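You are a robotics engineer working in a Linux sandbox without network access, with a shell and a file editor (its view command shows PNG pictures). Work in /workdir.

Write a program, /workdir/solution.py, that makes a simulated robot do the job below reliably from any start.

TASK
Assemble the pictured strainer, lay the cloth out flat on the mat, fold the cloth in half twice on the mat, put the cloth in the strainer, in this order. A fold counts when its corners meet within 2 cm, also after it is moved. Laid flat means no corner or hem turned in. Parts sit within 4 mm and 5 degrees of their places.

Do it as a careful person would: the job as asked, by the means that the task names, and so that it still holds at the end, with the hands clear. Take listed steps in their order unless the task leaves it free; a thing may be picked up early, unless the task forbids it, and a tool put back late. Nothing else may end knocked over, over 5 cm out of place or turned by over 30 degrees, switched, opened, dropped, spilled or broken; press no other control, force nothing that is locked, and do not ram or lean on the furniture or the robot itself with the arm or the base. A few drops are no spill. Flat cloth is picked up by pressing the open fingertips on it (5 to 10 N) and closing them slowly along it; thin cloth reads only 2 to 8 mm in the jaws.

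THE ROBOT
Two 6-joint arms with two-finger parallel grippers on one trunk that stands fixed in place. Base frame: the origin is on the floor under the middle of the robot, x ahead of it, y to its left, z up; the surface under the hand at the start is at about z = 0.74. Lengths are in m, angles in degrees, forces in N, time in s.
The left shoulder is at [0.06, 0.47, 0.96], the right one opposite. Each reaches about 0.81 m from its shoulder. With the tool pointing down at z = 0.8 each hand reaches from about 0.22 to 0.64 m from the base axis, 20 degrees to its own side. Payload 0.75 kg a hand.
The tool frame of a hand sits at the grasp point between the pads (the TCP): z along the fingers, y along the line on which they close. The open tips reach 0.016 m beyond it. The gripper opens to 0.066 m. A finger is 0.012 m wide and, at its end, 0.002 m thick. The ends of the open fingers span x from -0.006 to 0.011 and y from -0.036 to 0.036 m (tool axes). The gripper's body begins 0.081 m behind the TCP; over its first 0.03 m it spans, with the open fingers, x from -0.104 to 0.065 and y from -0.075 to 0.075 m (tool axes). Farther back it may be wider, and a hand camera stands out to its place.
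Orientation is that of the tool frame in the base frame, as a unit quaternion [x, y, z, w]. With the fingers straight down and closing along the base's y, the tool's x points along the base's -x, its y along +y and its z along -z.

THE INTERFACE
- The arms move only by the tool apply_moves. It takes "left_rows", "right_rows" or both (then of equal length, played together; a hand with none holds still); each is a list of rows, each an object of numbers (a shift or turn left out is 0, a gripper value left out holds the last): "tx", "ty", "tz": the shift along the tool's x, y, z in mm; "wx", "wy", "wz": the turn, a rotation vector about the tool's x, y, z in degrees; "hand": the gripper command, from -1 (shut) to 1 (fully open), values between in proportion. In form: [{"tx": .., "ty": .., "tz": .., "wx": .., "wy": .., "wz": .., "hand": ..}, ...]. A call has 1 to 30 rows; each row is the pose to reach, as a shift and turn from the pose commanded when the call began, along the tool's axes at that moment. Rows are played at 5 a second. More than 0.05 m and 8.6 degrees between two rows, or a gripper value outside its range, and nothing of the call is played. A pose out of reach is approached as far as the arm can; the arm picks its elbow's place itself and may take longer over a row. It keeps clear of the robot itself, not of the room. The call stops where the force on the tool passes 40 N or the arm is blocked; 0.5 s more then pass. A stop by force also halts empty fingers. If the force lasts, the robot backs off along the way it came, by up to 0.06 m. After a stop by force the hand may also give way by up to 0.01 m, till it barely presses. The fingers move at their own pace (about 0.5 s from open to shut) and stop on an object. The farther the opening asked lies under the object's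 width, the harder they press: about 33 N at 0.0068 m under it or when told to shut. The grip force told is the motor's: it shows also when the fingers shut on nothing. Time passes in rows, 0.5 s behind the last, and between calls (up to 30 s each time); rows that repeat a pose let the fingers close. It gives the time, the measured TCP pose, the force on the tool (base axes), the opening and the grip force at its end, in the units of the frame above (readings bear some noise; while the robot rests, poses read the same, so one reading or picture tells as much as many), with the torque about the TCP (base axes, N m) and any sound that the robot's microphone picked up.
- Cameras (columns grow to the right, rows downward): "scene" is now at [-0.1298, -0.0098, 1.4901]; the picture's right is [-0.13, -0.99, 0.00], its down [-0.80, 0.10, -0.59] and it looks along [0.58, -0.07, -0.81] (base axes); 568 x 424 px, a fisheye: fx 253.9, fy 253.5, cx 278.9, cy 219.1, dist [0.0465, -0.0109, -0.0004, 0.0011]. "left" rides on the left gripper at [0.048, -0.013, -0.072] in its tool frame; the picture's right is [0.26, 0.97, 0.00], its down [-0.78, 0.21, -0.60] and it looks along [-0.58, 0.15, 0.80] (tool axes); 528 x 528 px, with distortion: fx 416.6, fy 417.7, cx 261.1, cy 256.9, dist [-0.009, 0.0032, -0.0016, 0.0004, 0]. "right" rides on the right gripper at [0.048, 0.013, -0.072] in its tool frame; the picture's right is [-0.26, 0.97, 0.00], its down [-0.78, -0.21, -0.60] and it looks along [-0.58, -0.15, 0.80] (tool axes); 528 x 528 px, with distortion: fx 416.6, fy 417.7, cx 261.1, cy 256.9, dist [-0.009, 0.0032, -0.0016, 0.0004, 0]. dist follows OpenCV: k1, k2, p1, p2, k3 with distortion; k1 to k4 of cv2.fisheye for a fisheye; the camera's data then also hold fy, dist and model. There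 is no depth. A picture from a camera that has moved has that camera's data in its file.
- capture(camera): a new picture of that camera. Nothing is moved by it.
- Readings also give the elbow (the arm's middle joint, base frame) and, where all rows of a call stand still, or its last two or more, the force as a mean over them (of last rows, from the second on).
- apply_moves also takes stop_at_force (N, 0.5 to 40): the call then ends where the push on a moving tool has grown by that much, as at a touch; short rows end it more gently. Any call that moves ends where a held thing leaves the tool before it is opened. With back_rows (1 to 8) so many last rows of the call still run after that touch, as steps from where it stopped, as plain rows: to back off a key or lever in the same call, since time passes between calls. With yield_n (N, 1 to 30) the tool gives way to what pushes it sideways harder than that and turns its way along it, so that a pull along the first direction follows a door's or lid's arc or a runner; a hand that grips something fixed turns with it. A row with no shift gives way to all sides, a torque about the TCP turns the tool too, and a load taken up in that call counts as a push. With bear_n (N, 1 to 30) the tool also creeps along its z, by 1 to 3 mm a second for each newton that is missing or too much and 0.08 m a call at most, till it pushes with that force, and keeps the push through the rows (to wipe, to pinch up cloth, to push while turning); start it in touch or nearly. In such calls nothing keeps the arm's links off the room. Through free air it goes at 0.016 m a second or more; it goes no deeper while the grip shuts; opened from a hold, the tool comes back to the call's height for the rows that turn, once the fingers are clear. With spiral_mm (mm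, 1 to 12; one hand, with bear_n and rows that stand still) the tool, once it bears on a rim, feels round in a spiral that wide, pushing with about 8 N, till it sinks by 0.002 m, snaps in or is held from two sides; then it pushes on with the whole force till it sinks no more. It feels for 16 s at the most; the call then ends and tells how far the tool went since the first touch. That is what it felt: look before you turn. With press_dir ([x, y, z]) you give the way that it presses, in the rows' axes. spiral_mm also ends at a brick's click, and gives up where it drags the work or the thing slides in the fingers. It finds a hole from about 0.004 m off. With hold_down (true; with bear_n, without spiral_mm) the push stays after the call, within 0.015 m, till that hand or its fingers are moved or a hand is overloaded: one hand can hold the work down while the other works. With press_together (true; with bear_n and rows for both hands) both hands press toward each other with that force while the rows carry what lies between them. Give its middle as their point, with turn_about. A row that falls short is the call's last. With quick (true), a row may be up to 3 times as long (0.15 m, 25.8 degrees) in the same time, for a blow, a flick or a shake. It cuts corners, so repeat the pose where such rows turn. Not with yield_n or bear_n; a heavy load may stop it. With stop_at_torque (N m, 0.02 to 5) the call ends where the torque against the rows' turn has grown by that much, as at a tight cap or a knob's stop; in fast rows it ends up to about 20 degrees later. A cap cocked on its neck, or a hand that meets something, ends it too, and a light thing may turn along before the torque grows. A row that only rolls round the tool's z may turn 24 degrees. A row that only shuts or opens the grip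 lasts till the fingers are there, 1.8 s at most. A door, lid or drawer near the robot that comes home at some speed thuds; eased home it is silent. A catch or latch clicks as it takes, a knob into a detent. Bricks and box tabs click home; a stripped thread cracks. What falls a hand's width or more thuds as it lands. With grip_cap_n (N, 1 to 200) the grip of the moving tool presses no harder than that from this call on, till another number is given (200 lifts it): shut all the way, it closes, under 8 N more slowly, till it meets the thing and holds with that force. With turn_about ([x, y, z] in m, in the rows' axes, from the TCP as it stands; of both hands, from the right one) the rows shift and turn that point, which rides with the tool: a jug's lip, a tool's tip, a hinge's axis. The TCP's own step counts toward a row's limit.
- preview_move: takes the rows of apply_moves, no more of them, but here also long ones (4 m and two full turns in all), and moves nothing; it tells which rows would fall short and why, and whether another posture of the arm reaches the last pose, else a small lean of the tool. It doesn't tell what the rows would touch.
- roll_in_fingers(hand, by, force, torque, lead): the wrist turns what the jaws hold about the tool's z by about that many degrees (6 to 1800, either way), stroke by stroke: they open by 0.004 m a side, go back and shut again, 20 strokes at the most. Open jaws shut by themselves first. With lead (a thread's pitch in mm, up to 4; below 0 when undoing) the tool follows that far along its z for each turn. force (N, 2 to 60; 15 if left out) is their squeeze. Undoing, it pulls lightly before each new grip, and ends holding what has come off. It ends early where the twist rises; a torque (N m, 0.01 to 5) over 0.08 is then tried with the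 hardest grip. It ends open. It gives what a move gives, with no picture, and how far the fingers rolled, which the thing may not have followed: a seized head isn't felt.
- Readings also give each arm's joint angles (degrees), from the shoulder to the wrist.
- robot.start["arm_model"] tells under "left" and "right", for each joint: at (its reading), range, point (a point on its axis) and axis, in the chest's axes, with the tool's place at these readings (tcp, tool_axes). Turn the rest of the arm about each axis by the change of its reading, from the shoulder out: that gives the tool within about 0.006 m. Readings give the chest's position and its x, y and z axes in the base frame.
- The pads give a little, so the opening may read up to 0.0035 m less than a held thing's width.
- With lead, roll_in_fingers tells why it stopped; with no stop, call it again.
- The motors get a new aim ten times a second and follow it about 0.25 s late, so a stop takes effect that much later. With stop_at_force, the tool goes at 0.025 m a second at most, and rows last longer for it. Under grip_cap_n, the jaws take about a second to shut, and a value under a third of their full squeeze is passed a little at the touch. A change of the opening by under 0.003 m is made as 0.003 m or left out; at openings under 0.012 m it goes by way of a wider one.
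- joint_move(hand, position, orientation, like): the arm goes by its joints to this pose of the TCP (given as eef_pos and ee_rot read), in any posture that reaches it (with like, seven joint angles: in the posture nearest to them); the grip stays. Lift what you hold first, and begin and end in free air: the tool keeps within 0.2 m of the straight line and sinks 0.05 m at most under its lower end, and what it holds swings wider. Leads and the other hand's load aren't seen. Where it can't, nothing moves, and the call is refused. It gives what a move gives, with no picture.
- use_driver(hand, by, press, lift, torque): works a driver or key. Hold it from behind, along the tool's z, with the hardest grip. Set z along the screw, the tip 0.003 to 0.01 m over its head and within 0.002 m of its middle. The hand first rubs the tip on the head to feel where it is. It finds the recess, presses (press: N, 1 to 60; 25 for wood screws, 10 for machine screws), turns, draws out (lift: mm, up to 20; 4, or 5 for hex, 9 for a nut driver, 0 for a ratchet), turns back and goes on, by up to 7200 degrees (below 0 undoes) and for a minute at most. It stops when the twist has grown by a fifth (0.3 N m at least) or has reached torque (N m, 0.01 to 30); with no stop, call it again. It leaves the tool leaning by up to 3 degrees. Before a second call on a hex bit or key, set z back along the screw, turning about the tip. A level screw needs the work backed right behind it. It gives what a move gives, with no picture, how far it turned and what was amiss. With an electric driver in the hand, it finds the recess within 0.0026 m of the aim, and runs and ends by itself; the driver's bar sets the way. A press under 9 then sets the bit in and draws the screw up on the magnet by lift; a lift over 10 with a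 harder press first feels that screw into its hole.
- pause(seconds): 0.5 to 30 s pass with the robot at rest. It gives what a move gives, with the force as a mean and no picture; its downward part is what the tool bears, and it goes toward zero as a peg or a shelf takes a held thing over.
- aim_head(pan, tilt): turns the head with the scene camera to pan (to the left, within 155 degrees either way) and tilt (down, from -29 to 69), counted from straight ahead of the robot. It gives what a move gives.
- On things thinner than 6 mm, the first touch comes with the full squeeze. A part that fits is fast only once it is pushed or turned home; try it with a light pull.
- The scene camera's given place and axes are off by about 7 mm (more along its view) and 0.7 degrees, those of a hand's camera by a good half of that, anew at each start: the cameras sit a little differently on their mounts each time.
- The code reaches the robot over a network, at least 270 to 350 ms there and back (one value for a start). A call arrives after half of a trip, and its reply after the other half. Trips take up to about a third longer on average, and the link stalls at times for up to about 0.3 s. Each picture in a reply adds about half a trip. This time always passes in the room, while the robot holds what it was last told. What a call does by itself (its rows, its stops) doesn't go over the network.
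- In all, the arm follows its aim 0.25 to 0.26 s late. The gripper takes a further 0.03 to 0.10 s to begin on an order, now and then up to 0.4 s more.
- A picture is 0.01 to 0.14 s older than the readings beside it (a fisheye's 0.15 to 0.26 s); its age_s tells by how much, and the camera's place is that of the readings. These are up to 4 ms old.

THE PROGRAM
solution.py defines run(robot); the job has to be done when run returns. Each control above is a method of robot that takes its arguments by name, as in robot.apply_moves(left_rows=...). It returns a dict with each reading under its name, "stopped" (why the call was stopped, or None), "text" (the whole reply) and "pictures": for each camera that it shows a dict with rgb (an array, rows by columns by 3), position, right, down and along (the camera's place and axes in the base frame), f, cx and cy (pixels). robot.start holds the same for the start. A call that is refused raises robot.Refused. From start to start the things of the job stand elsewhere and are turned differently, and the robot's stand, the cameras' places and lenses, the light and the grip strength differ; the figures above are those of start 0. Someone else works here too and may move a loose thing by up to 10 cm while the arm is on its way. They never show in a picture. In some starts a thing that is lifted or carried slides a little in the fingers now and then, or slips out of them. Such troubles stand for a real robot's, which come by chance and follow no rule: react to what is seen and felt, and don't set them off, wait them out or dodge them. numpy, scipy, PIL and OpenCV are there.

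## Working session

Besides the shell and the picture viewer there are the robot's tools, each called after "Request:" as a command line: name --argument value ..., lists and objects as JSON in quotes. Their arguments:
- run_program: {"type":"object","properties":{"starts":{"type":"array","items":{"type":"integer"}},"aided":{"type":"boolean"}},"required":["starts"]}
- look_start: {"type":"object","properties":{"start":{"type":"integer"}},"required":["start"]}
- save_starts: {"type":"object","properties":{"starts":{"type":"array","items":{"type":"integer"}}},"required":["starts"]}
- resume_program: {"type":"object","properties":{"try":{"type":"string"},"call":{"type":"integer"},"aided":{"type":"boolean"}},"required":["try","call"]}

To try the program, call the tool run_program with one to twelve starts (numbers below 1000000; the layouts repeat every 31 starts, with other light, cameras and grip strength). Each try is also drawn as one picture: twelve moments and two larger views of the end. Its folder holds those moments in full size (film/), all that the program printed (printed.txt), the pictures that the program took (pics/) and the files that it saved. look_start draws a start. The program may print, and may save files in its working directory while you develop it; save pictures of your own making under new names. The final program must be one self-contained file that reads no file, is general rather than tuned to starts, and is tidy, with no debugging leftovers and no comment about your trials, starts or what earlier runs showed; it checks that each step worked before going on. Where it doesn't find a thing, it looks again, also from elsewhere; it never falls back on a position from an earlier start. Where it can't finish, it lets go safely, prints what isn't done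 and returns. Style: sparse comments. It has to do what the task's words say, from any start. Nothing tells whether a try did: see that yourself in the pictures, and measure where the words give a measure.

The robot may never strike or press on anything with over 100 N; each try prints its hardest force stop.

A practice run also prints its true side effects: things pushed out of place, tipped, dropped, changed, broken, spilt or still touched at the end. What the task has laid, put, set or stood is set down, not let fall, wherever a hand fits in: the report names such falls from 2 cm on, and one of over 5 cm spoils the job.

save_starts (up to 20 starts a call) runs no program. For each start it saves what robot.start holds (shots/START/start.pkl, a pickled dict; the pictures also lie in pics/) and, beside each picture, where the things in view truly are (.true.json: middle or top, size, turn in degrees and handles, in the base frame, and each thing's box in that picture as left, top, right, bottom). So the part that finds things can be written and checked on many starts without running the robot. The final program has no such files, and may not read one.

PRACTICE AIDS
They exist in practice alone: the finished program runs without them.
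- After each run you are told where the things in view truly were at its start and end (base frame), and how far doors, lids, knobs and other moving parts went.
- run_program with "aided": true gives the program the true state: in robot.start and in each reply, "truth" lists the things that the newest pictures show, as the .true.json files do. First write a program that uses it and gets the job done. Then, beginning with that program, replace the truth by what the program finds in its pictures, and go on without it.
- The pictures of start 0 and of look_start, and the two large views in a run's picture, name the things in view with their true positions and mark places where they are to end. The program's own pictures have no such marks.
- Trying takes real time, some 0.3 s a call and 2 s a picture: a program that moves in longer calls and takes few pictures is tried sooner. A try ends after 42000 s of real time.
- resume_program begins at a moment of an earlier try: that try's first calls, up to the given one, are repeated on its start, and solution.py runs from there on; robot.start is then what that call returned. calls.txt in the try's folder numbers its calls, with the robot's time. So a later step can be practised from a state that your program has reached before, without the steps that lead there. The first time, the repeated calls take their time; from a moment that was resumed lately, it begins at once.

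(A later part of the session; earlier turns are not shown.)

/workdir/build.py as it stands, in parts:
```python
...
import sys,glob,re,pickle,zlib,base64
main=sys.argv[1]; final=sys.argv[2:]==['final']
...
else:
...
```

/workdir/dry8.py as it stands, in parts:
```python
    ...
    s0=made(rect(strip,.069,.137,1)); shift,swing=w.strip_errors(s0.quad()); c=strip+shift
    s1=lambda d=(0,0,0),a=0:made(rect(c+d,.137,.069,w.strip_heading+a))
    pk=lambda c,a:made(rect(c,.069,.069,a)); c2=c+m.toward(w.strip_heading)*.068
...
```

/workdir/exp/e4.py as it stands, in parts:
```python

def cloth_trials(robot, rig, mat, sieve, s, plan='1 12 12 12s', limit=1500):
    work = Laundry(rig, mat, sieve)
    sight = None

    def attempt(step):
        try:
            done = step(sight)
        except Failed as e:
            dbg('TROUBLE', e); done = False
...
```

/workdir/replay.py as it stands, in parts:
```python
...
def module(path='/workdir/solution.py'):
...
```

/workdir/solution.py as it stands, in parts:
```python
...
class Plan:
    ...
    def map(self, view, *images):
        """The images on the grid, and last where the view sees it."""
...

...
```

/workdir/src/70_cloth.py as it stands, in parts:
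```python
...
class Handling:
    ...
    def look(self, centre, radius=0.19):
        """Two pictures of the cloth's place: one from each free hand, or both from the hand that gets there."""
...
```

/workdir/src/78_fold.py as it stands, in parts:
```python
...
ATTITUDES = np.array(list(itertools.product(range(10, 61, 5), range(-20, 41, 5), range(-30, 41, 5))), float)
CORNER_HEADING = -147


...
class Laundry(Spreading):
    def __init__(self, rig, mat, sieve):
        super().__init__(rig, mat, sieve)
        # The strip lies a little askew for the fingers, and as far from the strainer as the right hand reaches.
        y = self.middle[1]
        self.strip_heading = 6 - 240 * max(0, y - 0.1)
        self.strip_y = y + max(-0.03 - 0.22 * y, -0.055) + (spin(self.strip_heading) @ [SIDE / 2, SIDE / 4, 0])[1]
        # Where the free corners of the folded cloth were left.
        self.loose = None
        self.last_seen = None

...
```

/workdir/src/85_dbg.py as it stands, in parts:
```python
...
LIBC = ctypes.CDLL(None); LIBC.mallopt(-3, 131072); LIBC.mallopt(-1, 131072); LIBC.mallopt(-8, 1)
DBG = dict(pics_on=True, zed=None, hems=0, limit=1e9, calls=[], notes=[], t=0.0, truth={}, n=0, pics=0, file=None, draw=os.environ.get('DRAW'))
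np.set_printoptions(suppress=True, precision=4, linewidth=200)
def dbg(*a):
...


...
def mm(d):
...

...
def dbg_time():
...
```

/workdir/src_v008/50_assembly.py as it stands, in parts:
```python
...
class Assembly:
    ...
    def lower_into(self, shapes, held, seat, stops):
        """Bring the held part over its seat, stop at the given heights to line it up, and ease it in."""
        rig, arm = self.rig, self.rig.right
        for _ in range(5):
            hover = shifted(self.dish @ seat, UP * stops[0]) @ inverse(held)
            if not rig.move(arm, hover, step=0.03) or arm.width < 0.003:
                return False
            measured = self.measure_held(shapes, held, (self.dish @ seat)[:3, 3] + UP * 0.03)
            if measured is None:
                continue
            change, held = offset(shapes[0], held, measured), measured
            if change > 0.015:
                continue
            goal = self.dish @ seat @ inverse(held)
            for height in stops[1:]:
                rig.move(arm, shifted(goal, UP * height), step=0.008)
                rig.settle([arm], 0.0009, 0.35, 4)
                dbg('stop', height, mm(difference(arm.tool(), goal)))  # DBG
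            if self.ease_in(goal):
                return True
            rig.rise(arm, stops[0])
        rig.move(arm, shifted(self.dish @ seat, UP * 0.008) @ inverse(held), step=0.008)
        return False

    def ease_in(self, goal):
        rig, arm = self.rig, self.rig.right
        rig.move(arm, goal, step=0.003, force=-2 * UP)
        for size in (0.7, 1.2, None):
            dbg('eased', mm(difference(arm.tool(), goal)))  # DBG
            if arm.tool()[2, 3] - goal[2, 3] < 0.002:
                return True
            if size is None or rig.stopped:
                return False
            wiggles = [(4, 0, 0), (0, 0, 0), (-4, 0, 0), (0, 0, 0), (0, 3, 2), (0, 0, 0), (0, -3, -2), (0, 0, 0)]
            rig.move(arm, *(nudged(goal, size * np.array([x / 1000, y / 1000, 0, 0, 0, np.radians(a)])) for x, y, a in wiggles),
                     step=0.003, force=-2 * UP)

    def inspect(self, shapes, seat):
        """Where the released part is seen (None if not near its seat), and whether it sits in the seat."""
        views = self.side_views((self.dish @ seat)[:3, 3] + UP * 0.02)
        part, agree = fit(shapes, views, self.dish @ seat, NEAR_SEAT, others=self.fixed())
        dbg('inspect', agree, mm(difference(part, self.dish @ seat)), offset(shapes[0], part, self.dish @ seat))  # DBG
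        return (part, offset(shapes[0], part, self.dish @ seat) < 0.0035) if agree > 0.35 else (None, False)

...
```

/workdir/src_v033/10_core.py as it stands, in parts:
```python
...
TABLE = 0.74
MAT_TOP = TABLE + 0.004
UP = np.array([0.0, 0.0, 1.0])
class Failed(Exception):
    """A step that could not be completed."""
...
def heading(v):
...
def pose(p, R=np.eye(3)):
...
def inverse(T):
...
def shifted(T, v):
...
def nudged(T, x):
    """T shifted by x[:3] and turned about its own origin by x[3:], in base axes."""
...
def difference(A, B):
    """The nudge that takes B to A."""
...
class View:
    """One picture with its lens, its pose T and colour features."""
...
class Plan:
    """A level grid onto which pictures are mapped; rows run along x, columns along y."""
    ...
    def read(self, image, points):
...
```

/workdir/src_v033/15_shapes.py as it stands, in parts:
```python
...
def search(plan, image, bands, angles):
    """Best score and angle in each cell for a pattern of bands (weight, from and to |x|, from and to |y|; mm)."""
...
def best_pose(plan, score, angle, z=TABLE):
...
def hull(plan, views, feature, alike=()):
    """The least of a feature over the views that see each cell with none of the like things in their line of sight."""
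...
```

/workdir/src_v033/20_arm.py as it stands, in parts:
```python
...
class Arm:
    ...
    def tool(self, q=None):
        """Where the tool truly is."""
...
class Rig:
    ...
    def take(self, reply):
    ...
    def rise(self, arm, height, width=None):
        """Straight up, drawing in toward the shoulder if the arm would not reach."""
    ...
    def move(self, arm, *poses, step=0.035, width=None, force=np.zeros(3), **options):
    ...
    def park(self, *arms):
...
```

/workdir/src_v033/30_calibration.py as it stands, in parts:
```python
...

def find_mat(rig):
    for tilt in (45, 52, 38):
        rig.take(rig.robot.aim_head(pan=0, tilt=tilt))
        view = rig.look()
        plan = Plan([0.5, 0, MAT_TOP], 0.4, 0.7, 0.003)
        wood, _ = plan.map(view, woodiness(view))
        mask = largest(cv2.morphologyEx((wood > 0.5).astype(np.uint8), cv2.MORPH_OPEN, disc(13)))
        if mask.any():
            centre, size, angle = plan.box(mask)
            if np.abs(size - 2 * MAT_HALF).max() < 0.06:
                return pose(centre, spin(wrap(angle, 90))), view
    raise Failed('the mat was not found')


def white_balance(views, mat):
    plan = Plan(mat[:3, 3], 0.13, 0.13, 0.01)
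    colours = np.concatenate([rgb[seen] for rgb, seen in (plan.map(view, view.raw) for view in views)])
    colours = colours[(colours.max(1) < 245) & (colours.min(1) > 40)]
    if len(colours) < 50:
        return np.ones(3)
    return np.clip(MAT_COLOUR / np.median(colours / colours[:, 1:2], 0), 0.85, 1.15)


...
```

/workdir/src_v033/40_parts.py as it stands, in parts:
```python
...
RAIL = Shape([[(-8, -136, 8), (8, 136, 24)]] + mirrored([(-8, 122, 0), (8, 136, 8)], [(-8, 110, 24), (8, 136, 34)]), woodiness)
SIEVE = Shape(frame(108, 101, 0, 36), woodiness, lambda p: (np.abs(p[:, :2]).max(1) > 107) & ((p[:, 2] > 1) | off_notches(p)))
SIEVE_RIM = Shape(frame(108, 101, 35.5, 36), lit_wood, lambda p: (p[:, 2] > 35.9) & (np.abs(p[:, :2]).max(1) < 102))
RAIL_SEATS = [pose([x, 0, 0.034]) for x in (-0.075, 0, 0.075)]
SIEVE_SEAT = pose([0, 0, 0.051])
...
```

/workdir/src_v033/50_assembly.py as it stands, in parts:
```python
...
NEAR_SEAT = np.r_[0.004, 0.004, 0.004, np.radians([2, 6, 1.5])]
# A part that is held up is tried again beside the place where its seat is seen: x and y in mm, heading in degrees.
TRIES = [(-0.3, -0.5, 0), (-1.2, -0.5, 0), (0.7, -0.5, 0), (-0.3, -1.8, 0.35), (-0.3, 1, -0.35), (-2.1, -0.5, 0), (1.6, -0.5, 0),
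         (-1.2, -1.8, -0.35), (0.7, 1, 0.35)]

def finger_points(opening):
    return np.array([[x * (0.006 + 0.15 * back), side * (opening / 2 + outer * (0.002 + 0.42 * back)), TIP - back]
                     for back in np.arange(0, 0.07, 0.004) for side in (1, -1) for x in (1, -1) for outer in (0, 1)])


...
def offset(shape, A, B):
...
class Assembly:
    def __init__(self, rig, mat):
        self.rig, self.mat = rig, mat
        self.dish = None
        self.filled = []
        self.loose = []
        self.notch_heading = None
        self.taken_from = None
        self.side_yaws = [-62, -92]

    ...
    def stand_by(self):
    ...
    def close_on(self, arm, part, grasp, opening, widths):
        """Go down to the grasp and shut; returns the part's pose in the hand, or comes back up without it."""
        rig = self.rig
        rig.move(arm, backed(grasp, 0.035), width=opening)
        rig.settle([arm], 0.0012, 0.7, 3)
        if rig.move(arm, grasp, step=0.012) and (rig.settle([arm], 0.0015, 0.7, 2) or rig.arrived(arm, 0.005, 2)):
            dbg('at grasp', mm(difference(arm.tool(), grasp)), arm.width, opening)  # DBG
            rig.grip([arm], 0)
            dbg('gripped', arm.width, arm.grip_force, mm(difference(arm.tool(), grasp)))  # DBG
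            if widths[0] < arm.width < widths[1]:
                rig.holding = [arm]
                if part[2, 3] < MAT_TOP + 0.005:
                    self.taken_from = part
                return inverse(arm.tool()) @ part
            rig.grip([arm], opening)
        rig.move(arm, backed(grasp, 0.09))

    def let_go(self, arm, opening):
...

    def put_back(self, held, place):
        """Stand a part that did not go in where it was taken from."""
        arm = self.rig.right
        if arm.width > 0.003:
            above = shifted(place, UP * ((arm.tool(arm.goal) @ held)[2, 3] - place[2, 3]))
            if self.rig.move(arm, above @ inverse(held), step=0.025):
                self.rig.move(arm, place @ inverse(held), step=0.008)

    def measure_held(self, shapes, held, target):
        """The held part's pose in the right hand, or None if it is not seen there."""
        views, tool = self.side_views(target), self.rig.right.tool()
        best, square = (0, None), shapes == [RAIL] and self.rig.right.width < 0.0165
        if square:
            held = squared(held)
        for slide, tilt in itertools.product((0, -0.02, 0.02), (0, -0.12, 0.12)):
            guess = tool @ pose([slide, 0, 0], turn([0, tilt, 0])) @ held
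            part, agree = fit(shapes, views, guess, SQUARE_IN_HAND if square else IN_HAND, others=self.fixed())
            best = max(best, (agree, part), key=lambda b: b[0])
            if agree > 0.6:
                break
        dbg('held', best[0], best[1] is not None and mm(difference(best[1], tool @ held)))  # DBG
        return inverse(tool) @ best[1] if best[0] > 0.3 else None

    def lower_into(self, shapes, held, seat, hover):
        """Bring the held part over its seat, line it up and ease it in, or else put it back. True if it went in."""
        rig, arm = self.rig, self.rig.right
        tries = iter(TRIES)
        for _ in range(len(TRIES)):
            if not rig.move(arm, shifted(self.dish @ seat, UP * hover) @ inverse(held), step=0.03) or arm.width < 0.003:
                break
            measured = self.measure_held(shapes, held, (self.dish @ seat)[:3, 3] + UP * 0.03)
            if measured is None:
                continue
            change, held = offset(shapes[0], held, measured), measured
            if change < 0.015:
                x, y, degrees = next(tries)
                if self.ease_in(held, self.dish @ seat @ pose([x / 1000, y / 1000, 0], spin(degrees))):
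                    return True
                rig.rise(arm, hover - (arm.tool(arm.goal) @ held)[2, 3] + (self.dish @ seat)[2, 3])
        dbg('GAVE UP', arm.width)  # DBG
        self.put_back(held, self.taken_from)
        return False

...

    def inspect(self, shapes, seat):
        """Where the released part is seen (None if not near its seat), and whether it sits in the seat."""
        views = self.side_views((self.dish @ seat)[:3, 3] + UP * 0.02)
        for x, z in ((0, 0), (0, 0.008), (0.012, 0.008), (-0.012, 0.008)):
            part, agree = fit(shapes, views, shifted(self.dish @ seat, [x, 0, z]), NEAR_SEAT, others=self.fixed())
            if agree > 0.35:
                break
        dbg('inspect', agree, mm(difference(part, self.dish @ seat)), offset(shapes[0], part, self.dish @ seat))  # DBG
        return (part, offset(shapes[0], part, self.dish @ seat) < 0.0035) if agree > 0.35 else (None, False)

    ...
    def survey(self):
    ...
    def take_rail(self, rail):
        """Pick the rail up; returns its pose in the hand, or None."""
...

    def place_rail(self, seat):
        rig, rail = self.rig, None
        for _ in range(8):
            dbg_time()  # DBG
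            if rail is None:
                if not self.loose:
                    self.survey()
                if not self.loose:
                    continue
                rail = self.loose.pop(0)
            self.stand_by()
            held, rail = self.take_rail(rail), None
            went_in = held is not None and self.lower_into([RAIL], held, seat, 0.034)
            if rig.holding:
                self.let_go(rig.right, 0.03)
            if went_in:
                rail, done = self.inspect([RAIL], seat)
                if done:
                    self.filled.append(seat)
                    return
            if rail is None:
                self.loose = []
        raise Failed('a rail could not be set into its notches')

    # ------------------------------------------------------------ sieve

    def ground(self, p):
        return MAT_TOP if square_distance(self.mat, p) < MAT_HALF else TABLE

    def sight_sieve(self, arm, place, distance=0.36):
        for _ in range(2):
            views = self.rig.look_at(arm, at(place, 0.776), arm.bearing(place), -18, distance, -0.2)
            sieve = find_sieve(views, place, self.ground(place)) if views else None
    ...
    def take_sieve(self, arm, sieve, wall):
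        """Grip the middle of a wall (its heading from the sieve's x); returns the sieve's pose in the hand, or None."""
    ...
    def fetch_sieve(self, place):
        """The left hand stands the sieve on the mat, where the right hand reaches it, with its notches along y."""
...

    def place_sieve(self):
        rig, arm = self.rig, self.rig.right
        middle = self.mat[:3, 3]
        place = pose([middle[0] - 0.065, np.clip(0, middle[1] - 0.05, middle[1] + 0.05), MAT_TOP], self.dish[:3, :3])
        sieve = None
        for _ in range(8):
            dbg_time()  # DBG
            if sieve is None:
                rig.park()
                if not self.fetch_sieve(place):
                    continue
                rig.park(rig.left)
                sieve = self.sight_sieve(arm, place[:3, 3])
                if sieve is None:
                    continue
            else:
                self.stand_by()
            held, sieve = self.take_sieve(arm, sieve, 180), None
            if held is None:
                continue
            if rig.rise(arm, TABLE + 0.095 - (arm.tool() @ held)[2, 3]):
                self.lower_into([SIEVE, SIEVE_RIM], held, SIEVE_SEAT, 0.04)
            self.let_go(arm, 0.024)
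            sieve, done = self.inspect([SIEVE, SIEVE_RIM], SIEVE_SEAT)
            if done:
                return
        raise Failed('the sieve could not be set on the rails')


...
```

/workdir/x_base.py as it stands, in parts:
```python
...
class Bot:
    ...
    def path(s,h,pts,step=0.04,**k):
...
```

```bash
cd /workdir; python3 - <<'EOF'
p='src/30_calibration.py'; s=open(p).read()
a=s.index("def find_mat(rig):"); b=s.index("def white_balance")
s=s[:a]+'''def mat_in(view):
    plan = Plan([0.5, 0, MAT_TOP], 0.4, 0.7, 0.005)
    bands = [(1, 0, 170, 0, 170), (-0.4, 182, 205, 0, 170), (-0.4, 0, 170, 182, 205)]
    return best_pose(plan, *search(plan, hull(plan, [view], woodiness), bands, range(-42, 45, 3)), MAT_TOP)


def find_mat(rig):
    for tilt in (45, 52, 38):
        rig.take(rig.robot.aim_head(pan=0, tilt=tilt))
        view = rig.look()
        T, score = mat_in(view)
        dbg('mat', score, T[:3, 3], heading(T[:, 0]))  # DBG
        if score > 0.45:
            return T, view
    raise Failed('the mat was not found')


'''+s[b:]
open(p,'w').write(s)
EOF
python3 build.py src/90_main.py; cat > /tmp/t.py <<'EOF'
import sys,glob,json,pickle; sys.path.insert(0,'/workdir')
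import os; os.environ['DBGLOG']='/tmp/dbg.txt'
import replay,numpy as np,cv2
m=replay.module()
def load(f):
    d=json.load(open(f[:-4]+'.json')); d['rgb']=cv2.imread(f)[...,::-1]; return d
fs=[sorted(glob.glob(d+'/pics/*scene.png'))[1] for d in sorted(glob.glob('/workdir/runs/020_start*')+glob.glob('/workdir/runs/01[5-7]_start*')) if len(glob.glob(d+'/pics/*scene.png'))>1]
for f in fs[-30:]:
    try: v=m.View(load(f),1)
    except Exception as e: print(f,repr(e),load(f).keys()); break
    T,s=m.mat_in(v); print(f[14:],round(float(s),2),T[:2,3].round(3),round(m.heading(T[:,0])))
for k in range(16):
    st=pickle.load(open(f'/workdir/shots/{k}/start.pkl','rb')); T,s=m.mat_in(m.View(st['pictures']['scene'],1)); print(k,round(float(s),2),T[:2,3].round(3),round(m.heading(T[:,0])),end='; ')
EOF
python3 /tmp/t.py
```

```text
017_start0/pics/006_scene.png 0.93 [ 0.46  -0.045] 0
017_start1/pics/006_scene.png 0.88 [0.46  0.115] 0
017_start10/pics/006_scene.png 0.96 [ 0.465 -0.07 ] 0
017_start11/pics/006_scene.png 0.98 [0.45 0.06] 0
017_start2/pics/006_scene.png 0.97 [0.465 0.045] 0
017_start3/pics/006_scene.png 0.95 [ 0.465 -0.05 ] 0
017_start4/pics/006_scene.png 0.98 [0.445 0.05 ] 0
017_start5/pics/006_scene.png 0.97 [ 0.455 -0.06 ] 0
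017_start6/pics/006_scene.png 0.97 [ 0.465 -0.045] 0
017_start7/pics/006_scene.png 0.95 [ 0.46 -0.06] 0
017_start8/pics/006_scene.png 0.93 [ 0.45  -0.055] 0
017_start9/pics/006_scene.png 1.0 [0.47  0.005] 0
020_start0/pics/006_scene.png 0.93 [ 0.46  -0.045] 0
020_start1/pics/006_scene.png 0.88 [0.46  0.115] 0
020_start10/pics/006_scene.png 0.96 [ 0.465 -0.07 ] 0
020_start11/pics/006_scene.png 0.99 [0.45 0.06] 0
020_start12/pics/006_scene.png 0.79 [0.47  0.055] 0
020_start2/pics/006_scene.png 0.97 [0.465 0.045] 0
020_start3/pics/006_scene.png 0.96 [ 0.465 -0.05 ] 0
020_start4/pics/006_scene.png 0.98 [0.445 0.05 ] 0
020_start5/pics/006_scene.png 0.97 [ 0.455 -0.06 ] 0
020_start6/pics/006_scene.png 0.97 [ 0.465 -0.045] 0
020_start7/pics/006_scene.png 0.95 [ 0.46 -0.06] 0
020_start9/pics/006_scene.png 1.0 [0.47  0.005] 0
0 0.93 [ 0.46  -0.045] 0; 1 0.89 [0.455 0.11 ] 0; 2 0.97 [0.47 0.05] 0; 3 0.95 [ 0.465 -0.05 ] 0; 4 0.96 [0.44 0.05] 0; 5 0.97 [ 0.455 -0.065] 0; 6 0.97 [ 0.47 -0.04] 0; 7 0.95 [ 0.46 -0.06] 0; 8 0.92 [ 0.45  -0.055] 0; 9 0.99 [0.47  0.005] 0; 10 0.96 [ 0.465 -0.06 ] 3; 11 0.99 [0.45 0.06] 0; 12 0.8 [0.47 0.06] 0; 13 0.85 [0.455 0.035] 0; 14 0.99 [0.47  0.045] 0; 15 0.96 [ 0.46  -0.005] 0; 
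```

```bash
cd /workdir; for d in runs/017_start*; do echo "$d $(tail -1 $d/dbg.txt | cut -d' ' -f1-3) | $(grep -E "\] (eased|inspect|gripped|GAVE|held|dish )" $d/dbg.txt | awk '{ if($4=="eased"){last=$5; e=1} else { if(e){printf "%s ", (last=="wiggled"?"w":last*1000)}; e=0; if($4=="inspect") printf "I@%s ", $2; if($4=="gripped") printf "G@%s ",$2; if($4=="dish") printf "D@%s ",$2 } }')"; done; sed -n '/gripped/,$p' runs/017_start3/dbg.txt | head -42 | cut -c1-130
```

```text
runs/017_start0 [270 432s p46] | D@88s G@118s 0 I@143s G@151s 0 I@177s G@187s 3000 I@216s G@225s 0 I@250s G@260s 0 I@286s G@298s 3000 0 I@347s G@358s 0 I@386s G@398s 3000 I@432s 
runs/017_start1 [326 526s p54] | D@77s G@108s 2000 0 I@178s G@189s 0 I@229s G@243s 2000 0 I@296s G@310s 0 I@342s G@354s 3000 0 I@402s G@414s 0 I@441s G@456s 0 I@483s G@494s 0 I@526s 
runs/017_start10 [323 516s p51] | D@88s G@116s 3000 0 I@167s G@177s 3000 0 I@221s G@230s 1000 I@256s G@268s 1000 I@293s G@304s 0 I@328s G@338s 3000 0 I@381s G@390s 3000 3000 0 I@461s G@470s 3000 0 I@516s 
runs/017_start11 [374 592s p53] | D@88s G@117s 3000 3000 3000 0 I@213s G@226s 3000 0 I@273s G@282s 3000 3000 0 I@358s G@371s 0 I@393s G@405s 3000 3000 0 I@481s G@492s 0 I@515s G@525s 0 I@551s G@563s 0 I@592s 
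runs/017_start2 [303 477s p49] | D@87s G@112s 3000 0 I@161s G@173s 0 I@198s G@206s 0 I@226s G@236s 3000 3000 0 I@302s G@310s 3000 0 I@360s G@370s 0 I@396s G@406s 2000 I@436s G@447s 3000 I@477s 
runs/017_start3 [312 501s p48] | D@88s G@119s 0 I@147s G@159s 3000 3000 0 I@235s G@247s 0 I@275s G@287s 3000 I@321s G@331s 0 I@358s G@368s 0 I@399s G@408s 3000 2000 I@460s G@471s 0 I@501s 
runs/017_start4 [291 454s p48] | D@87s G@114s 0 I@138s G@148s 3000 0 I@192s G@202s 3000 0 I@249s G@260s 0 I@284s G@295s 0 I@321s G@330s 0 I@354s G@363s 0 I@392s G@402s 3000 0 I@454s 
runs/017_start5 [298 482s p48] | D@90s G@119s 3000 0 I@171s G@184s 0 I@208s G@223s 0 I@250s G@260s 0 I@286s G@296s 3000 3000 0 I@363s G@376s 0 I@401s G@414s 0 I@443s G@455s 0 I@482s 
runs/017_start6 [265 427s p47] | D@89s G@118s 0 I@146s G@155s 0 I@179s G@189s 3000 0 I@234s G@243s 3000 0 I@291s G@300s 0 I@325s G@334s 0 I@360s G@370s 0 I@393s G@404s 0 I@427s 
runs/017_start7 [263 418s p46] | D@88s G@118s 0 I@146s G@156s 0 I@184s G@195s 3000 0 I@241s G@252s 1000 I@277s G@290s 0 I@312s G@321s 0 I@344s G@356s 0 I@380s G@390s 0 I@418s 
runs/017_start8 [242 383s p45] | D@88s G@116s 0 I@141s G@150s 0 I@173s G@185s 0 I@210s G@220s 0 I@244s G@254s 0 I@277s G@286s 0 I@312s G@322s 0 I@351s G@360s 0 I@383s 
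runs/017_start9 [295 481s p51] | D@86s D@127s G@155s 3000 3000 0 I@220s G@230s 3000 0 I@277s G@286s 0 I@317s G@326s 0 I@351s G@360s 3000 0 I@408s G@417s 0 I@445s G@456s 0 I@481s 
[58 119s p22] gripped 0.0149 33.0 [-0.5 -0.6  0.8 -0.1  0.4  0. ]
[62 125s p23] side dish 1 0.5 [-0.4  0.8  0.   0.  -0.  -0. ]
[62 125s p23] held 0.6923 [ 2.3 -7.1 -1.6 -0.8 -0.2 -0.5]
[67 133s p23] eased 0 [ 0.1 -0.3 11.5 -0.1  0.3 -0.1]
[68 135s p23] eased 0 [-0.  -0.5  8.8 -0.1  0.3 -0.2]
[69 137s p23] eased 0 [-0.6 -0.3  5.8 -0.2  0.1 -0.2]
[70 139s p23] eased 0 [ 0.2 -0.3  2.9 -0.1  0.1 -0. ]
[71 141s p23] eased 0 [ 1.2  0.2  0.8  0.  -0.  -0.2]
[76 147s p24] side dish 1 0.8167 [-0.2  0.2  0.   0.  -0.   0.1]
[76 147s p24] inspect 0.8611 [ 1.8  1.1  0.1 -2.2 -1.3 -0.1] 0.0061
[79 151s p25] rail again 1.0 [-2.4  1.8  1.   0.2  2.3  0.1]
[79 151s p25] grasp [ 0.3305 -0.37    0.7986] [-0.0097  0.     -1.    ] 0.028
[84 158s p25] at grasp [-0.1  0.4  0.4  0.   0.2 -0.4] 0.0279 0.028
[85 159s p25] gripped 0.015 33.2 [-0.5  0.3 -0.1 -0.   0.3 -0.4]
[89 164s p26] side dish 1 0.5818 [ 0.1  0.2  0.   0.  -0.  -0.1]
[89 164s p26] held 0.72 [ 3.  -5.1 -1.7 -0.7 -0.2 -0.2]
[93 170s p26] eased 0 [-1.1  0.7 12.  -0.2 -0.2  0.2]
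[94 172s p26] eased 0 [-1.2 -0.6  8.1 -0.1 -0.   0.1]
[95 174s p26] eased 0 [-1.4 -0.5  3.8 -0.1 -0.1  0.2]
[96 176s p26] eased 0 [-0.5 -0.2  3.3  0.  -0.2  0.1]
[97 178s p26] eased 1 [-0.2 -0.   3.3  0.  -0.4 -0. ]
[98 180s p26] eased 2 [ 0.2 -0.2  3.   0.1 -0.4 -0. ]
[99 182s p26] eased 3 [ 0.2 -0.2  2.9  0.2 -0.6 -0.3]
[103 186s p27] side dish 1 0.5 [-0.1 -0.2  0.   0.  -0.   0. ]
[103 186s p27] held 0.6333 [ 3.3  0.7 -0.5  0.3 -0.1  0.5]
[107 192s p27] eased 0 [ 0.2  0.4 13.1 -0.1  0.   0. ]
[108 194s p27] eased 0 [-0.  -1.  11.2 -0.1  0.1 -0.4]
[109 196s p27] eased 0 [-0.2 -1.3  8.5 -0.2  0.2 -0.3]
[110 199s p27] eased 0 [ 2.3 -0.4  6.3  0.1  0.1 -0.4]
[111 201s p27] eased 0 [ 2.2  0.   3.9  0.  -0.4 -0.2]
[112 203s p27] eased 0 [ 2.1 -0.1  2.5  0.1 -0.5 -0.3]
[113 205s p27] eased 0 [ 2.5 -0.1  2.5  0.2 -0.6 -0.2]
[114 207s p27] eased 1 [ 2.6 -0.1  2.3  0.  -0.5 -0.4]
[115 209s p27] eased 2 [ 2.8 -0.   2.3  0.1 -0.5 -0.5]
[116 211s p27] eased 3 [ 2.9 -0.   2.2  0.  -0.1 -0.5]
[120 215s p28] side dish 1 0.5091 [-0.1 -0.1  0.   0.  -0.   0. ]
[120 215s p28] held 0.6923 [ 3.5 -0.7 -0.3 -0.  -0.1 -0. ]
[125 222s p28] eased 0 [-0.4 -0.4 12.5  0.2  0.3 -0. ]
[126 224s p28] eased 0 [-0.2 -0.7  7.5 -0.1  0.4  0.1]
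[127 226s p28] eased 0 [ 1.2 -0.4  4.9 -0.  -0.1  0. ]
[128 228s p28] eased 0 [ 1.1  0.8  0.6  0.   0.1 -0. ]
[129 230s p28] eased 0 [ 0.9  0.5 -1.5  0.1  0.   0. ]
```

```bash
cd /workdir; for r in 018 019; do for d in runs/${r}_start*; do echo "$d $(tail -1 $d/dbg.txt | cut -d' ' -f1-3) | $(grep -E "\] (eased|inspect|gripped|GAVE|held|dish )" $d/dbg.txt | sed 's/\[ */[/g' | awk '{ if($4=="eased"){last=$5; z=$8; e=1} else { if(e){printf "%s:%s ", (last=="wiggled"?"w":last*1000),z}; e=0; if($4=="inspect") printf "I@%s ", $2; if($4=="gripped") printf "G@%s ",$2; if($4=="dish") printf "D@%s ",$2 } }')"; done; done 2>/dev/null | cut -c1-260
```

```text
runs/018_start0 [594 1062s p106] | D@87s G@115s 0:0.6 I@147s G@160s 3000:8.9 3000:9. 3000:4.8 3000:9. I@260s G@270s 3000:3.4 3000:8.9 3000:4.5 0:-0.2 I@370s G@386s D@400s G@429s 3000:8.2 3000:4.8 0:0.1 I@508s G@534s G@561s 0:0.8 I@596s 
runs/018_start1 [545 1012s p118] | D@77s G@105s 3000:11.1 3000:4.7 0:0.2 I@194s G@208s 3000:7.4 3000:6.8 3000:6.1 0:0.7 I@307s G@323s 3000:11.5 0:-0.5 I@377s G@401s G@422s G@452s 0:-0.4 I@501s 
runs/018_start10 [666 1278s p118] | D@87s G@115s 3000:6.8 3000:7.8 0:-0.6 I@190s G@202s I@214s D@230s G@261s 3000:7.8 0:-0.3 I@310s G@325s 0:-0.1 I@354s G@381s G@410s G@437s G@464s G@495s 0:-0.6 I@527s 
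runs/018_start11 [622 1103s p111] | D@87s G@117s 3000:3.2 3000:7.8 3000:7.5 0:0.9 I@218s G@233s 0:0.6 I@262s G@273s 3000:8. 3000:8.4 3000:8.6 3000:7.8 I@387s G@398s 3000:12.2 3000:9.1 0:0.2 I@470s G@491s G@518s G@548s 0:-0.5 I@578s 
runs/018_start2 [284 524s p77] | D@87s G@116s 3000:8.3 3000:8.6 3000:4.1 3000:8.6 I@222s D@236s G@266s 3000:16.7 I@315s D@329s D@363s D@396s D@430s D@464s D@498s 
runs/018_start3 [550 1050s p101] | D@88s G@120s 0:0.5 I@153s G@168s 3000:4.2 3000:4.4 0:-0. I@262s G@275s 3000:3.2 3000:2.2 0:0.3 I@360s G@386s G@420s 0:0. I@457s 
runs/018_start4 [330 549s p84] | D@86s G@113s 3000:7.1 3000:8.2 3000:6.8 3000:7.9 I@217s D@232s G@259s 3000:24.9 I@325s D@340s G@369s 3000:24.3 3000:24.3 I@436s D@452s D@459s D@479s D@499s D@518s D@538s D@546s 
runs/018_start5 [461 835s p97] | D@89s G@118s 3000:2.3 2000:1.2 I@178s G@189s 0:-0.1 I@223s G@240s 3000:7.9 3000:1.6 I@305s G@317s 3000:3.2 3000:11.4 3000:6.6 3000:3.7 I@440s G@456s 3000:7.1 3000:2.5 3000:2.2 3000:4.1 I@584s D@598s D@633s D@668s D@703s D@738s 
runs/018_start6 [350 632s p86] | D@89s G@117s 3000:7.2 3000:7.3 3000:6.5 3000:7. I@230s D@246s G@273s 3000:17.5 3000:24.7 I@348s D@363s D@398s D@432s D@467s D@502s G@534s 3000:19.4 I@606s D@622s D@630s 
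runs/018_start7 [602 1158s p104] | D@87s G@115s 3000:-0. I@152s G@163s 3000:2.4 3000:6.4 0:-0.6 I@241s G@256s 3000:3.6 3000:3.4 3000:7. 3000:7.7 I@381s G@395s 0:-0.4 I@422s G@447s G@478s 0:-1.3 I@510s 
runs/018_start8 [919 1869s p150] | D@87s G@118s 3000:1.5 I@153s G@163s 0:-0.8 I@193s G@204s 0:0. I@238s G@253s 0:-0.6 I@285s G@310s G@340s 0:-1. I@374s 
runs/018_start9 [461 741s p86] | D@86s D@126s G@156s 3000:7.5 3000:8.2 3000:2.9 0:-1. I@252s G@263s D@277s G@307s 3000:7.8 3000:6.5 3000:8.3 3000:7. I@405s G@415s 0:-0.3 I@442s G@456s 3000:3.6 3000:5.8 3000:2. 0:1.3 I@573s G@585s 0:0.1 I@619s G@645s G@673s G@7
runs/019_start0 [644 1300s p126] | D@86s G@113s 1.5:3.1 5:3.5 -1:1.9 I@166s G@180s 5:3.4 5:3.2 -1:1.6 I@231s G@246s D@261s G@288s 1.5:3.2 5:3.1 5:7.8 -1:0.6 I@355s G@391s G@418s -1:2.3 I@448s 
runs/019_start1 [744 1279s p131] | D@76s G@106s w:3.1 1.5:5.5 1.5:3.7 -1:5. 5:3.5 1.5:6.3 5:3.8 1.5:3. -1:1.7 I@250s G@266s -1:0.7 I@292s G@308s -1:4.6 1.5:5.8 5:3.2 1.5:3. 5:3.6 1.5:5.6 5:3.7 -1:4.9 1.5:3.5 D@463s G@494s -1:4.9 5:3.1 -1:0.6 I@549s G@573s G@60
runs/019_start10 [530 1118s p90] | D@87s G@114s -1:0.3 I@139s G@150s 1.5:5.4 1.5:5.5 1.5:6. w:1. I@220s G@235s -1:0.6 I@262s G@288s G@321s -1:1.8 I@352s 
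runs/019_start11 [718 1255s p129] | D@87s G@116s 1.5:3.3 5:3. 5:7.7 1.5:5.6 1.5:3.4 5:3.5 5:7.6 5:4.3 5:4.5 D@258s G@286s -1:1.5 I@312s G@324s D@339s G@368s 1.5:3.8 -1:5.2 1.5:3.3 -1:5.2 -1:1.9 I@450s G@463s 1.5:6.2 -1:4.8 5:3.2 1.5:3.6 w:2.6 I@545s G@567s G@5
runs/019_start2 [595 1289s p113] | D@86s G@115s -1:1.1 I@141s G@155s -1:1.6 I@180s G@191s -1:1. I@216s G@243s G@280s -1:0.7 I@309s 
runs/019_start3 [587 1254s p95] | D@87s G@117s -1:4.8 -1:1.4 I@159s G@174s -1:1.8 I@200s G@216s -1:1.7 I@244s G@273s G@307s -1:1. I@340s G@353s -1:2. I@380s G@392s w:2.6 I@420s 
runs/019_start4 [623 1277s p117] | D@85s G@114s w:1.3 I@142s G@152s -1:1.1 I@177s G@190s w:0.4 I@217s G@242s G@275s 1.5:3.7 1.5:4.8 -1:2. I@330s G@341s -1:0.6 I@365s 
runs/019_start5 [758 1288s p127] | D@90s G@121s 5:4.2 1.5:3.4 -1:2.3 I@177s G@188s 1.5:3.8 1.5:4.4 -1:-0.3 I@243s G@256s w:2.8 I@284s G@296s w:2.3 I@323s G@334s 1.5:3.8 1.5:3. -1:-0.4 I@389s G@405s 1.5:4.5 1.5:3.2 -1:0.6 I@461s G@474s 1.5:4.8 5:4. w:4. 1.5:5.1
runs/019_start6 [731 1355s p137] | D@88s G@116s -1:1.4 I@143s G@158s 1.5:3.3 5:3.4 1.5:3.9 5:3.4 -1:1.6 I@239s G@254s 5:3.1 5:3.2 -1:5.3 -1:5.2 5:3.5 1.5:5.8 10.5:3. 1.5:6.4 -1:1.4 I@394s G@419s G@448s 5:3.4 1.5:4.2 w:2.8 I@509s G@519s 5:4.6 1.5:4.4 -1:0.8 I@5
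runs/019_start7 [622 1261s p105] | D@86s G@115s -1:4.9 1.5:5.6 -1:1.1 I@170s G@182s -1:1. I@207s G@220s -1:1.2 I@246s G@272s G@296s G@326s w:4.3 -1:2.2 I@372s G@383s -1:0.8 I@408s 
runs/019_start8 [699 1193s p124] | D@87s G@115s w:0. I@143s G@152s 1.5:3.3 1.5:4.3 w:2.6 I@212s G@227s -1:1. I@252s G@266s -1:4.5 -1:0.6 I@306s G@322s 1.5:5.6 5:4.4 w:4.3 1.5:3. w:3.8 1.5:5.4 1.5:5.5 1.5:4.8 -1:1. I@465s G@490s G@521s -1:1.3 I@550s G@560s -1:0
runs/019_start9 [598 1216s p103] | D@86s D@123s G@150s 1.5:5.3 1.5:4.8 -1:1. I@202s G@216s -1:4.5 -1:1.3 I@255s G@267s 1.5:6. -1:5.1 -1:0.9 I@321s G@344s G@371s -1:0.8 I@400s 
```

```bash
cd /workdir; python3 - <<'EOF'
p='src/50_assembly.py'; s=open(p).read()
def rep(a,b):
    global s
    assert a in s,a
    s=s.replace(a,b)
def between(a,b,new):
    global s
    i=s.index(a); j=s.index(b,i) if b else len(s)
    s=s[:i]+new+s[j:]
between("# A part that is held up is tried again","\n\ndef finger_points",'''# A part that is held up is rubbed to and fro: x and y in mm, heading in degrees.
RUBS = [(4.5, 0, 0), (-5.5, 0, 0.8), (3, 5, 0), (6.5, 0, 0.8)]
''')
rep('''        self.taken_from = None
''','''        self.held = None
        self.taken_from = None
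        self.sieve = None
''')
rep('''                return inverse(arm.tool()) @ part
''','''                self.held = inverse(arm.tool()) @ part
                return self.held
''')
between("    def put_back(","    def measure_held",'''    def put_back(self, arm):
        """Stand a part that did not go in where it was taken from."""
        if arm.width > 0.003:
            place = self.taken_from @ inverse(self.held)
            if self.rig.move(arm, shifted(place, UP * max(0, arm.tool(arm.goal)[2, 3] - place[2, 3])), step=0.025):
                self.rig.move(arm, place, step=0.008)

    def persist(self, step, *arguments):
        """Repeat a step until it works."""
        for _ in range(8):
            dbg_time()  # DBG
            try:
                if step(*arguments):
                    return True
            except (Failed, self.rig.robot.Refused):
                dbg('TROUBLE', traceback.format_exc())  # DBG
                self.loose, self.sieve = [], None
                for arm in self.rig.holding:
                    with contextlib.suppress(Failed):
                        self.put_back(arm)
                    self.let_go(arm, 0.03)
        return False

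''')
between("        tries = iter(TRIES)","    def inspect(",'''        for _ in range(5):
            if not rig.move(arm, shifted(self.dish @ seat, UP * hover) @ inverse(held), step=0.03) or arm.width < 0.003:
                break
            measured = self.measure_held(shapes, held, (self.dish @ seat)[:3, 3] + UP * 0.03)
            if measured is None:
                continue
            change = offset(shapes[0], held, measured)
            held = self.held = measured
            if change < 0.015:
                if self.ease_in(held, self.dish @ seat):
                    return True
                rig.rise(arm, hover - (arm.tool(arm.goal) @ held)[2, 3] + (self.dish @ seat)[2, 3])
        dbg('GAVE UP', arm.width)  # DBG
        self.put_back(arm)
        return False

    def ease_in(self, held, seat):
        """Straight down, kept in line by the readings until just above the notches, and then by feel. False if the part is held up."""
        rig, arm = self.rig, self.rig.right
        trim, rubs = np.zeros(6), iter(RUBS)

        def go(height, nudges=(0,), step=0.006):
            poses = (nudged(shifted(seat, UP * height), trim + nudge) @ inverse(held) for nudge in nudges)
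            if not rig.move(arm, *poses, step=step) or arm.width < 0.003:
                raise Failed('the part was lost')
            dbg('eased', height, len(nudges), mm(difference(arm.tool() @ held, seat)))  # DBG
            return difference(arm.tool() @ held, seat)

        with contextlib.suppress(Failed):
            for aim in (0.023, 0.0195, 0.016, 0.013, 0.0105):
                error = go(aim) - np.r_[0, 0, aim, 0, 0, 0]
                if aim < 0.018 and error[2] > 0.003:
                    return False
                trim -= 0.8 * error if aim > 0.018 else np.where(np.abs(error) > [0.0002, 0.0004, 1, 1, 1, 0.002], 0.7 * error, 0)
            height = aim
            while height > 0.0014:
                aim = max(height - 0.005, -0.001)
                height = go(aim)[2]
                if height > max(aim + 0.002, 0.0014):
                    rub = next(rubs, None)
                    if rub is None:
                        break
                    nudge = np.r_[rub[0] / 1000, rub[1] / 1000, 0, 0, 0, np.radians(rub[2])]
                    height = go(height - 0.003, (0, nudge, -nudge, 0), 0.0025)[2]
            return height < 0.002
        return False

''')
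between("    def place_rail(","    # ------------------------------------------------------------ sieve",'''    def set_rail(self, seat):
        """One try at the seat. A rail that is left askew in it is the next to be taken."""
        if not self.loose:
            self.survey()
        if not self.loose:
            return False
        self.stand_by()
        held = self.take_rail(self.loose.pop(0))
        went_in = held is not None and self.lower_into([RAIL], held, seat, 0.034)
        if self.rig.holding:
            self.let_go(self.rig.right, 0.03)
        rail, done = self.inspect([RAIL], seat) if went_in else (None, False)
        if done:
            self.filled.append(seat)
        else:
            self.loose = [] if rail is None else [rail] + self.loose
        return done

''')
between("    def place_sieve(",None,'''    def set_sieve(self):
        """One try at the sieve. One that is left askew on the rails is taken from there at the next."""
        rig, arm = self.rig, self.rig.right
        middle, sieve, self.sieve = self.mat[:3, 3], self.sieve, None
        place = pose([middle[0] - 0.065, np.clip(0, middle[1] - 0.05, middle[1] + 0.05), MAT_TOP], self.dish[:3, :3])
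        if sieve is None:
            rig.park()
            if self.fetch_sieve(place):
                rig.park(rig.left)
                sieve = self.sight_sieve(arm, place[:3, 3])
        else:
            self.stand_by()
        held = None if sieve is None else self.take_sieve(arm, sieve, 180)
        if held is None:
            return False
        if rig.rise(arm, TABLE + 0.095 - (arm.tool() @ held)[2, 3]):
            self.lower_into([SIEVE, SIEVE_RIM], held, SIEVE_SEAT, 0.04)
        self.let_go(arm, 0.024)
        self.sieve, done = self.inspect([SIEVE, SIEVE_RIM], SIEVE_SEAT)
        return done


def assemble(rig, mat):
    """Returns the sieve's pose."""
    work = Assembly(rig, mat)
    if not all(work.persist(work.set_rail, seat) for seat in RAIL_SEATS):
        raise Failed('a rail could not be set into its notches')
    if not work.persist(work.set_sieve):
        raise Failed('the sieve could not be set on the rails')
    rig.park()
    return work.dish @ SIEVE_SEAT
''')
open(p,'w').write(s)
EOF
python3 build.py src/90_main.py; cat dry5.py
```

```text
"""dry5.py: the assembly on an ideal robot with made-up sightings"""
from dry3 import *
import glob
for my in (-0.05,0.1):
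    w=setup(my); rig=w.rig; mat=w.mat; dish=m.pose([0.398,my-0.325,0.74])
    rails=[m.pose([x,-0.36,0.74],m.spin(a)) for x,a in((0.56,3),(0.66,-5),(0.75,4))]; count=[0]
    def play2(rig,paths,widths=None,forces=None,**o):
        old={a:a.width for a in paths}; play(rig,paths)
        for a in paths:
            x=(widths or {}).get(a); a.width=old[a] if x is None else max(np.ravel(x)[-1],0.014 if count[0]<3 else 0.006)
        return True
    m.Rig.play=play2; m.Rig.look=lambda rig,arm=None:None
    m.fit=lambda shapes,views,T,*a,**k:(T,0.9); m.find_dish=lambda rig,r:(dish,[]); m.rails_on_table=lambda v,d,mt,c,o:rails[3-c:]
    sv=[m.pose([0.38,my+0.33,0.74],m.spin(8))]
    m.find_sieve=lambda v,c,z:sv[0] if c[1]>my+0.15 else m.pose(m.at(c,z)); m.notch_contrast=lambda v,T:T[0,0]
    work=m.Assembly(rig,mat); t=time.time(); worst.clear(); rows[0]=0
    for seat in m.RAIL_SEATS: work.place_rail(seat); count[0]+=1
    work.place_sieve(); rig.park()
    print(my,rows,worst,time.time()-t)
    count[0]=0; work.filled=[]; work.dish=dish; ease=work.ease_in; n=[0]
    def bad(*a): n[0]+=1; return ease(*a) and n[0]>10
    work.ease_in=bad; work.place_rail(m.RAIL_SEATS[0]); print('retries',n)
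```

```bash
cd /workdir; python3 - <<'EOF'
s=open('dry5.py').read()
s=s.replace("work.place_rail(seat); count","print(work.persist(work.set_rail,seat),end=' '); count").replace("work.place_sieve(); rig.park()","print(work.persist(work.set_sieve),end=' '); rig.park()").replace("work.place_rail(m.RAIL_SEATS[0])","work.persist(work.set_rail,m.RAIL_SEATS[0])").replace("for my in (-0.05,0.1)","for my in (-0.1,-0.05,0.1,0.15)")
open('dry5.py','w').write(s)
EOF
(python3 dry5.py > /tmp/d0.txt 2>&1; python3 dry8.py 0.15 >/tmp/d2.txt 2>&1) & python3 dry8.py 0.05 -0.1 > /tmp/d1.txt 2>&1; wait; cat /tmp/d0.txt; grep -hv " True " /tmp/d1.txt /tmp/d2.txt
```

```text
True True True True -0.1 [475] {'jump': np.float64(0.3317166802031912), 'gap': np.float64(0.062420072090149)} 1.5399603843688965
retries [11]
True True True True -0.05 [464] {'jump': np.float64(0.32394636330091897), 'gap': np.float64(0.03857578263146581)} 1.564255952835083
retries [11]
True True True True 0.1 [459] {'jump': np.float64(0.273442557330013), 'gap': np.float64(0.016736937532235176)} 1.6245625019073486
retries [11]
True True True True 0.15 [469] {'jump': np.float64(0.2505101272245094), 'gap': np.float64(0.008127875698730412)} 1.6441566944122314
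retries [11]
0.05 two_back False rows 86 cpu 0.5 {'jump': 0.121, 'gap': 0.012}
-0.1 onmat_1 FAILED the hands do not reach across the cloth rows 12 cpu 2.3 {'jump': 0.144, 'gap': 0.019}
-0.1 two_back False rows 87 cpu 0.6 {'jump': 0.106, 'gap': 0.011}
0.15 tri FAILED no two corners of the cloth are in reach rows 7 cpu 19.0 {'jump': 0.185, 'gap': 0.025}
0.15 far FAILED no two corners of the cloth are in reach rows 6 cpu 1.3 {'jump': 0.155, 'gap': 0.016}
0.15 near FAILED no two corners of the cloth are in reach rows 1 cpu 11.4 {'jump': 0.0, 'gap': 0.016}
0.15 sq0 FAILED the hands do not reach the cloth's corners rows 1 cpu 2.2 {'jump': 0.0, 'gap': 0.016}
0.15 onmat_0 FAILED the hands do not reach across the cloth rows 14 cpu 2.5 {'jump': 0.142, 'gap': 0.016}
0.15 onmat_2 FAILED the hands do not reach across the cloth rows 13 cpu 6.3 {'jump': 0.142, 'gap': 0.015}
0.15 two FAILED the hands do not reach across the cloth rows 13 cpu 1.7 {'jump': 0.134, 'gap': 0.013}
0.15 two_l FAILED the hands do not reach across the cloth rows 1 cpu 1.9 {'jump': 0.0, 'gap': 0.044}
0.15 two_r FAILED the hands do not reach across the cloth rows 1 cpu 1.7 {'jump': 0.0, 'gap': 0.044}
0.15 two_r2 FAILED the hands do not reach the mat's edge rows 1 cpu 0.4 {'jump': 0.0, 'gap': 0.044}
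0.15 two_back FAILED the hands do not reach across the cloth rows 1 cpu 1.8 {'jump': 0.0, 'gap': 0.044}
```

```bash
cd /workdir; python3 - <<'EOF'
p='src/78_fold.py'; s=open(p).read()
s=s.replace("        self.strip_heading = 6 - 240 * max(0, y - 0.1)\n","").replace("self.strip_heading","STRIP_HEADING").replace("CORNER_HEADING = -147\n","STRIP_HEADING, CORNER_HEADING = 6, -147\n")
s=s.replace("        # The strip lies a little askew for the fingers, and as far from the strainer as the right hand reaches.\n","        # The strip lies as far from the strainer as the right hand reaches.\n")
open(p,'w').write(s)
p='src/85_dbg.py'; s=open(p).read()
s=s.replace("limit=1e9","limit=1500")
open(p,'w').write(s)
EOF
sed -i 's/w.strip_heading/m.STRIP_HEADING/g' dry8.py; python3 build.py src/90_main.py; python3 dry8.py 0.05 two turn_b; python3 -m pyflakes solution.py 2>&1 | head; rm -f STOP
```

```text
0.05 turn_b True rows 51 cpu 4.1 {'jump': 0.176, 'gap': 0.012}
0.05 two True rows 100 cpu 0.5 {'jump': 0.188, 'gap': 0.014}
0.05 two_l True rows 114 cpu 0.6 {'jump': 0.162, 'gap': 0.009}
0.05 two_r True rows 111 cpu 0.5 {'jump': 0.21, 'gap': 0.012}
0.05 two_r2 True rows 113 cpu 0.6 {'jump': 0.212, 'gap': 0.015}
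0.05 two_back False rows 86 cpu 0.5 {'jump': 0.121, 'gap': 0.012}
python3.13: No module named pyflakes
```

```bash
cd /workdir; cat > lint.py <<'EOF'
"""lint.py [file]: undefined globals, unused definitions, unknown self attributes"""
import ast,sys,builtins,symtable,re
f=sys.argv[1] if sys.argv[1:] else 'solution.py'; src=open(f).read(); tree=ast.parse(src); top=symtable.symtable(src,f,'exec')
defined={s.get_name() for s in top.get_symbols() if s.is_assigned() or s.is_imported() or s.is_namespace()}|set(dir(builtins))
def walk(t):
    for s in t.get_symbols():
        if s.is_global() and s.is_referenced() and s.get_name() not in defined: print('undefined',s.get_name(),'in',t.get_name())
        if t.get_type()=='function' and s.is_local() and not s.is_referenced() and not s.is_parameter() and s.get_name()[0] not in '_.' and not any(s.get_name() in [x.get_name() for x in c.get_symbols()] for c in t.get_children()): print('unused local',s.get_name(),'in',t.get_name())
    for c in t.get_children(): walk(c)
walk(top)
names={n.name for n in ast.walk(tree) if isinstance(n,(ast.FunctionDef,ast.ClassDef))}
stored={n.attr for n in ast.walk(tree) if isinstance(n,ast.Attribute) and isinstance(n.ctx,ast.Store)}
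loaded={n.attr for n in ast.walk(tree) if isinstance(n,ast.Attribute) and isinstance(n.ctx,ast.Load)}
for n in ast.walk(tree):
    if isinstance(n,ast.Attribute) and isinstance(n.value,ast.Name) and n.value.id in('self','work','rig','arm','sight') and n.attr not in names|stored: print('unknown attribute',n.value.id,n.attr,n.lineno)
for n in sorted((names|defined|stored)-set(dir(builtins))):
    if len(re.findall(r'\b'+n+r'\b',src))<2 and n!='run' or (n in stored and n not in loaded): print('unused',n)
print('longest line',max(map(len,src.split('\n'))),'lines',src.count('\n'))
EOF
python3 build.py src/90_main.py final; python3 lint.py; python3 build.py src/90_main.py; python3 lint.py | grep -v unused
```

```text
unused local uv in map
unused local S in residuals
unused local k in genexpr
unused local x in search
unused local y in search
unused local i in play
unused local k in play
unused local b in genexpr
unused local t in genexpr
unused local offsets in cork_matches
unused local coarse in calibrate
unused local reach in calibrate
unused local S in residuals
unused local score in rails_on_table
unused local x in notch_contrast
unused local dx in notch_contrast
unused local views in notch_side
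unused local clear in fetch_sieve
unused local count in linen
unused local middles in cloth_places
unused local near in shading
unused local places in rectangle
unused local i in plan
unused local count in plan
unused local options in choose
unused local wider in pinch
unused local lead in drag
unused local shares in gather
unused local slides in gather
unused local ends in release
unused local low in put_down
unused local path in lay_out
unused local lifts in pair_job
unused local shares in pair_job
unused local widths in pair_job
unused local rim in clamp_route
unused local across in clamp_route
unused local lift in clamp
unused local pinch in fold_once
unused local cost in slide
unused grip_force
unused largest
unused views
longest line 160 lines 2421
unknown attribute arm __dict__ 2615
longest line 387 lines 2758
```

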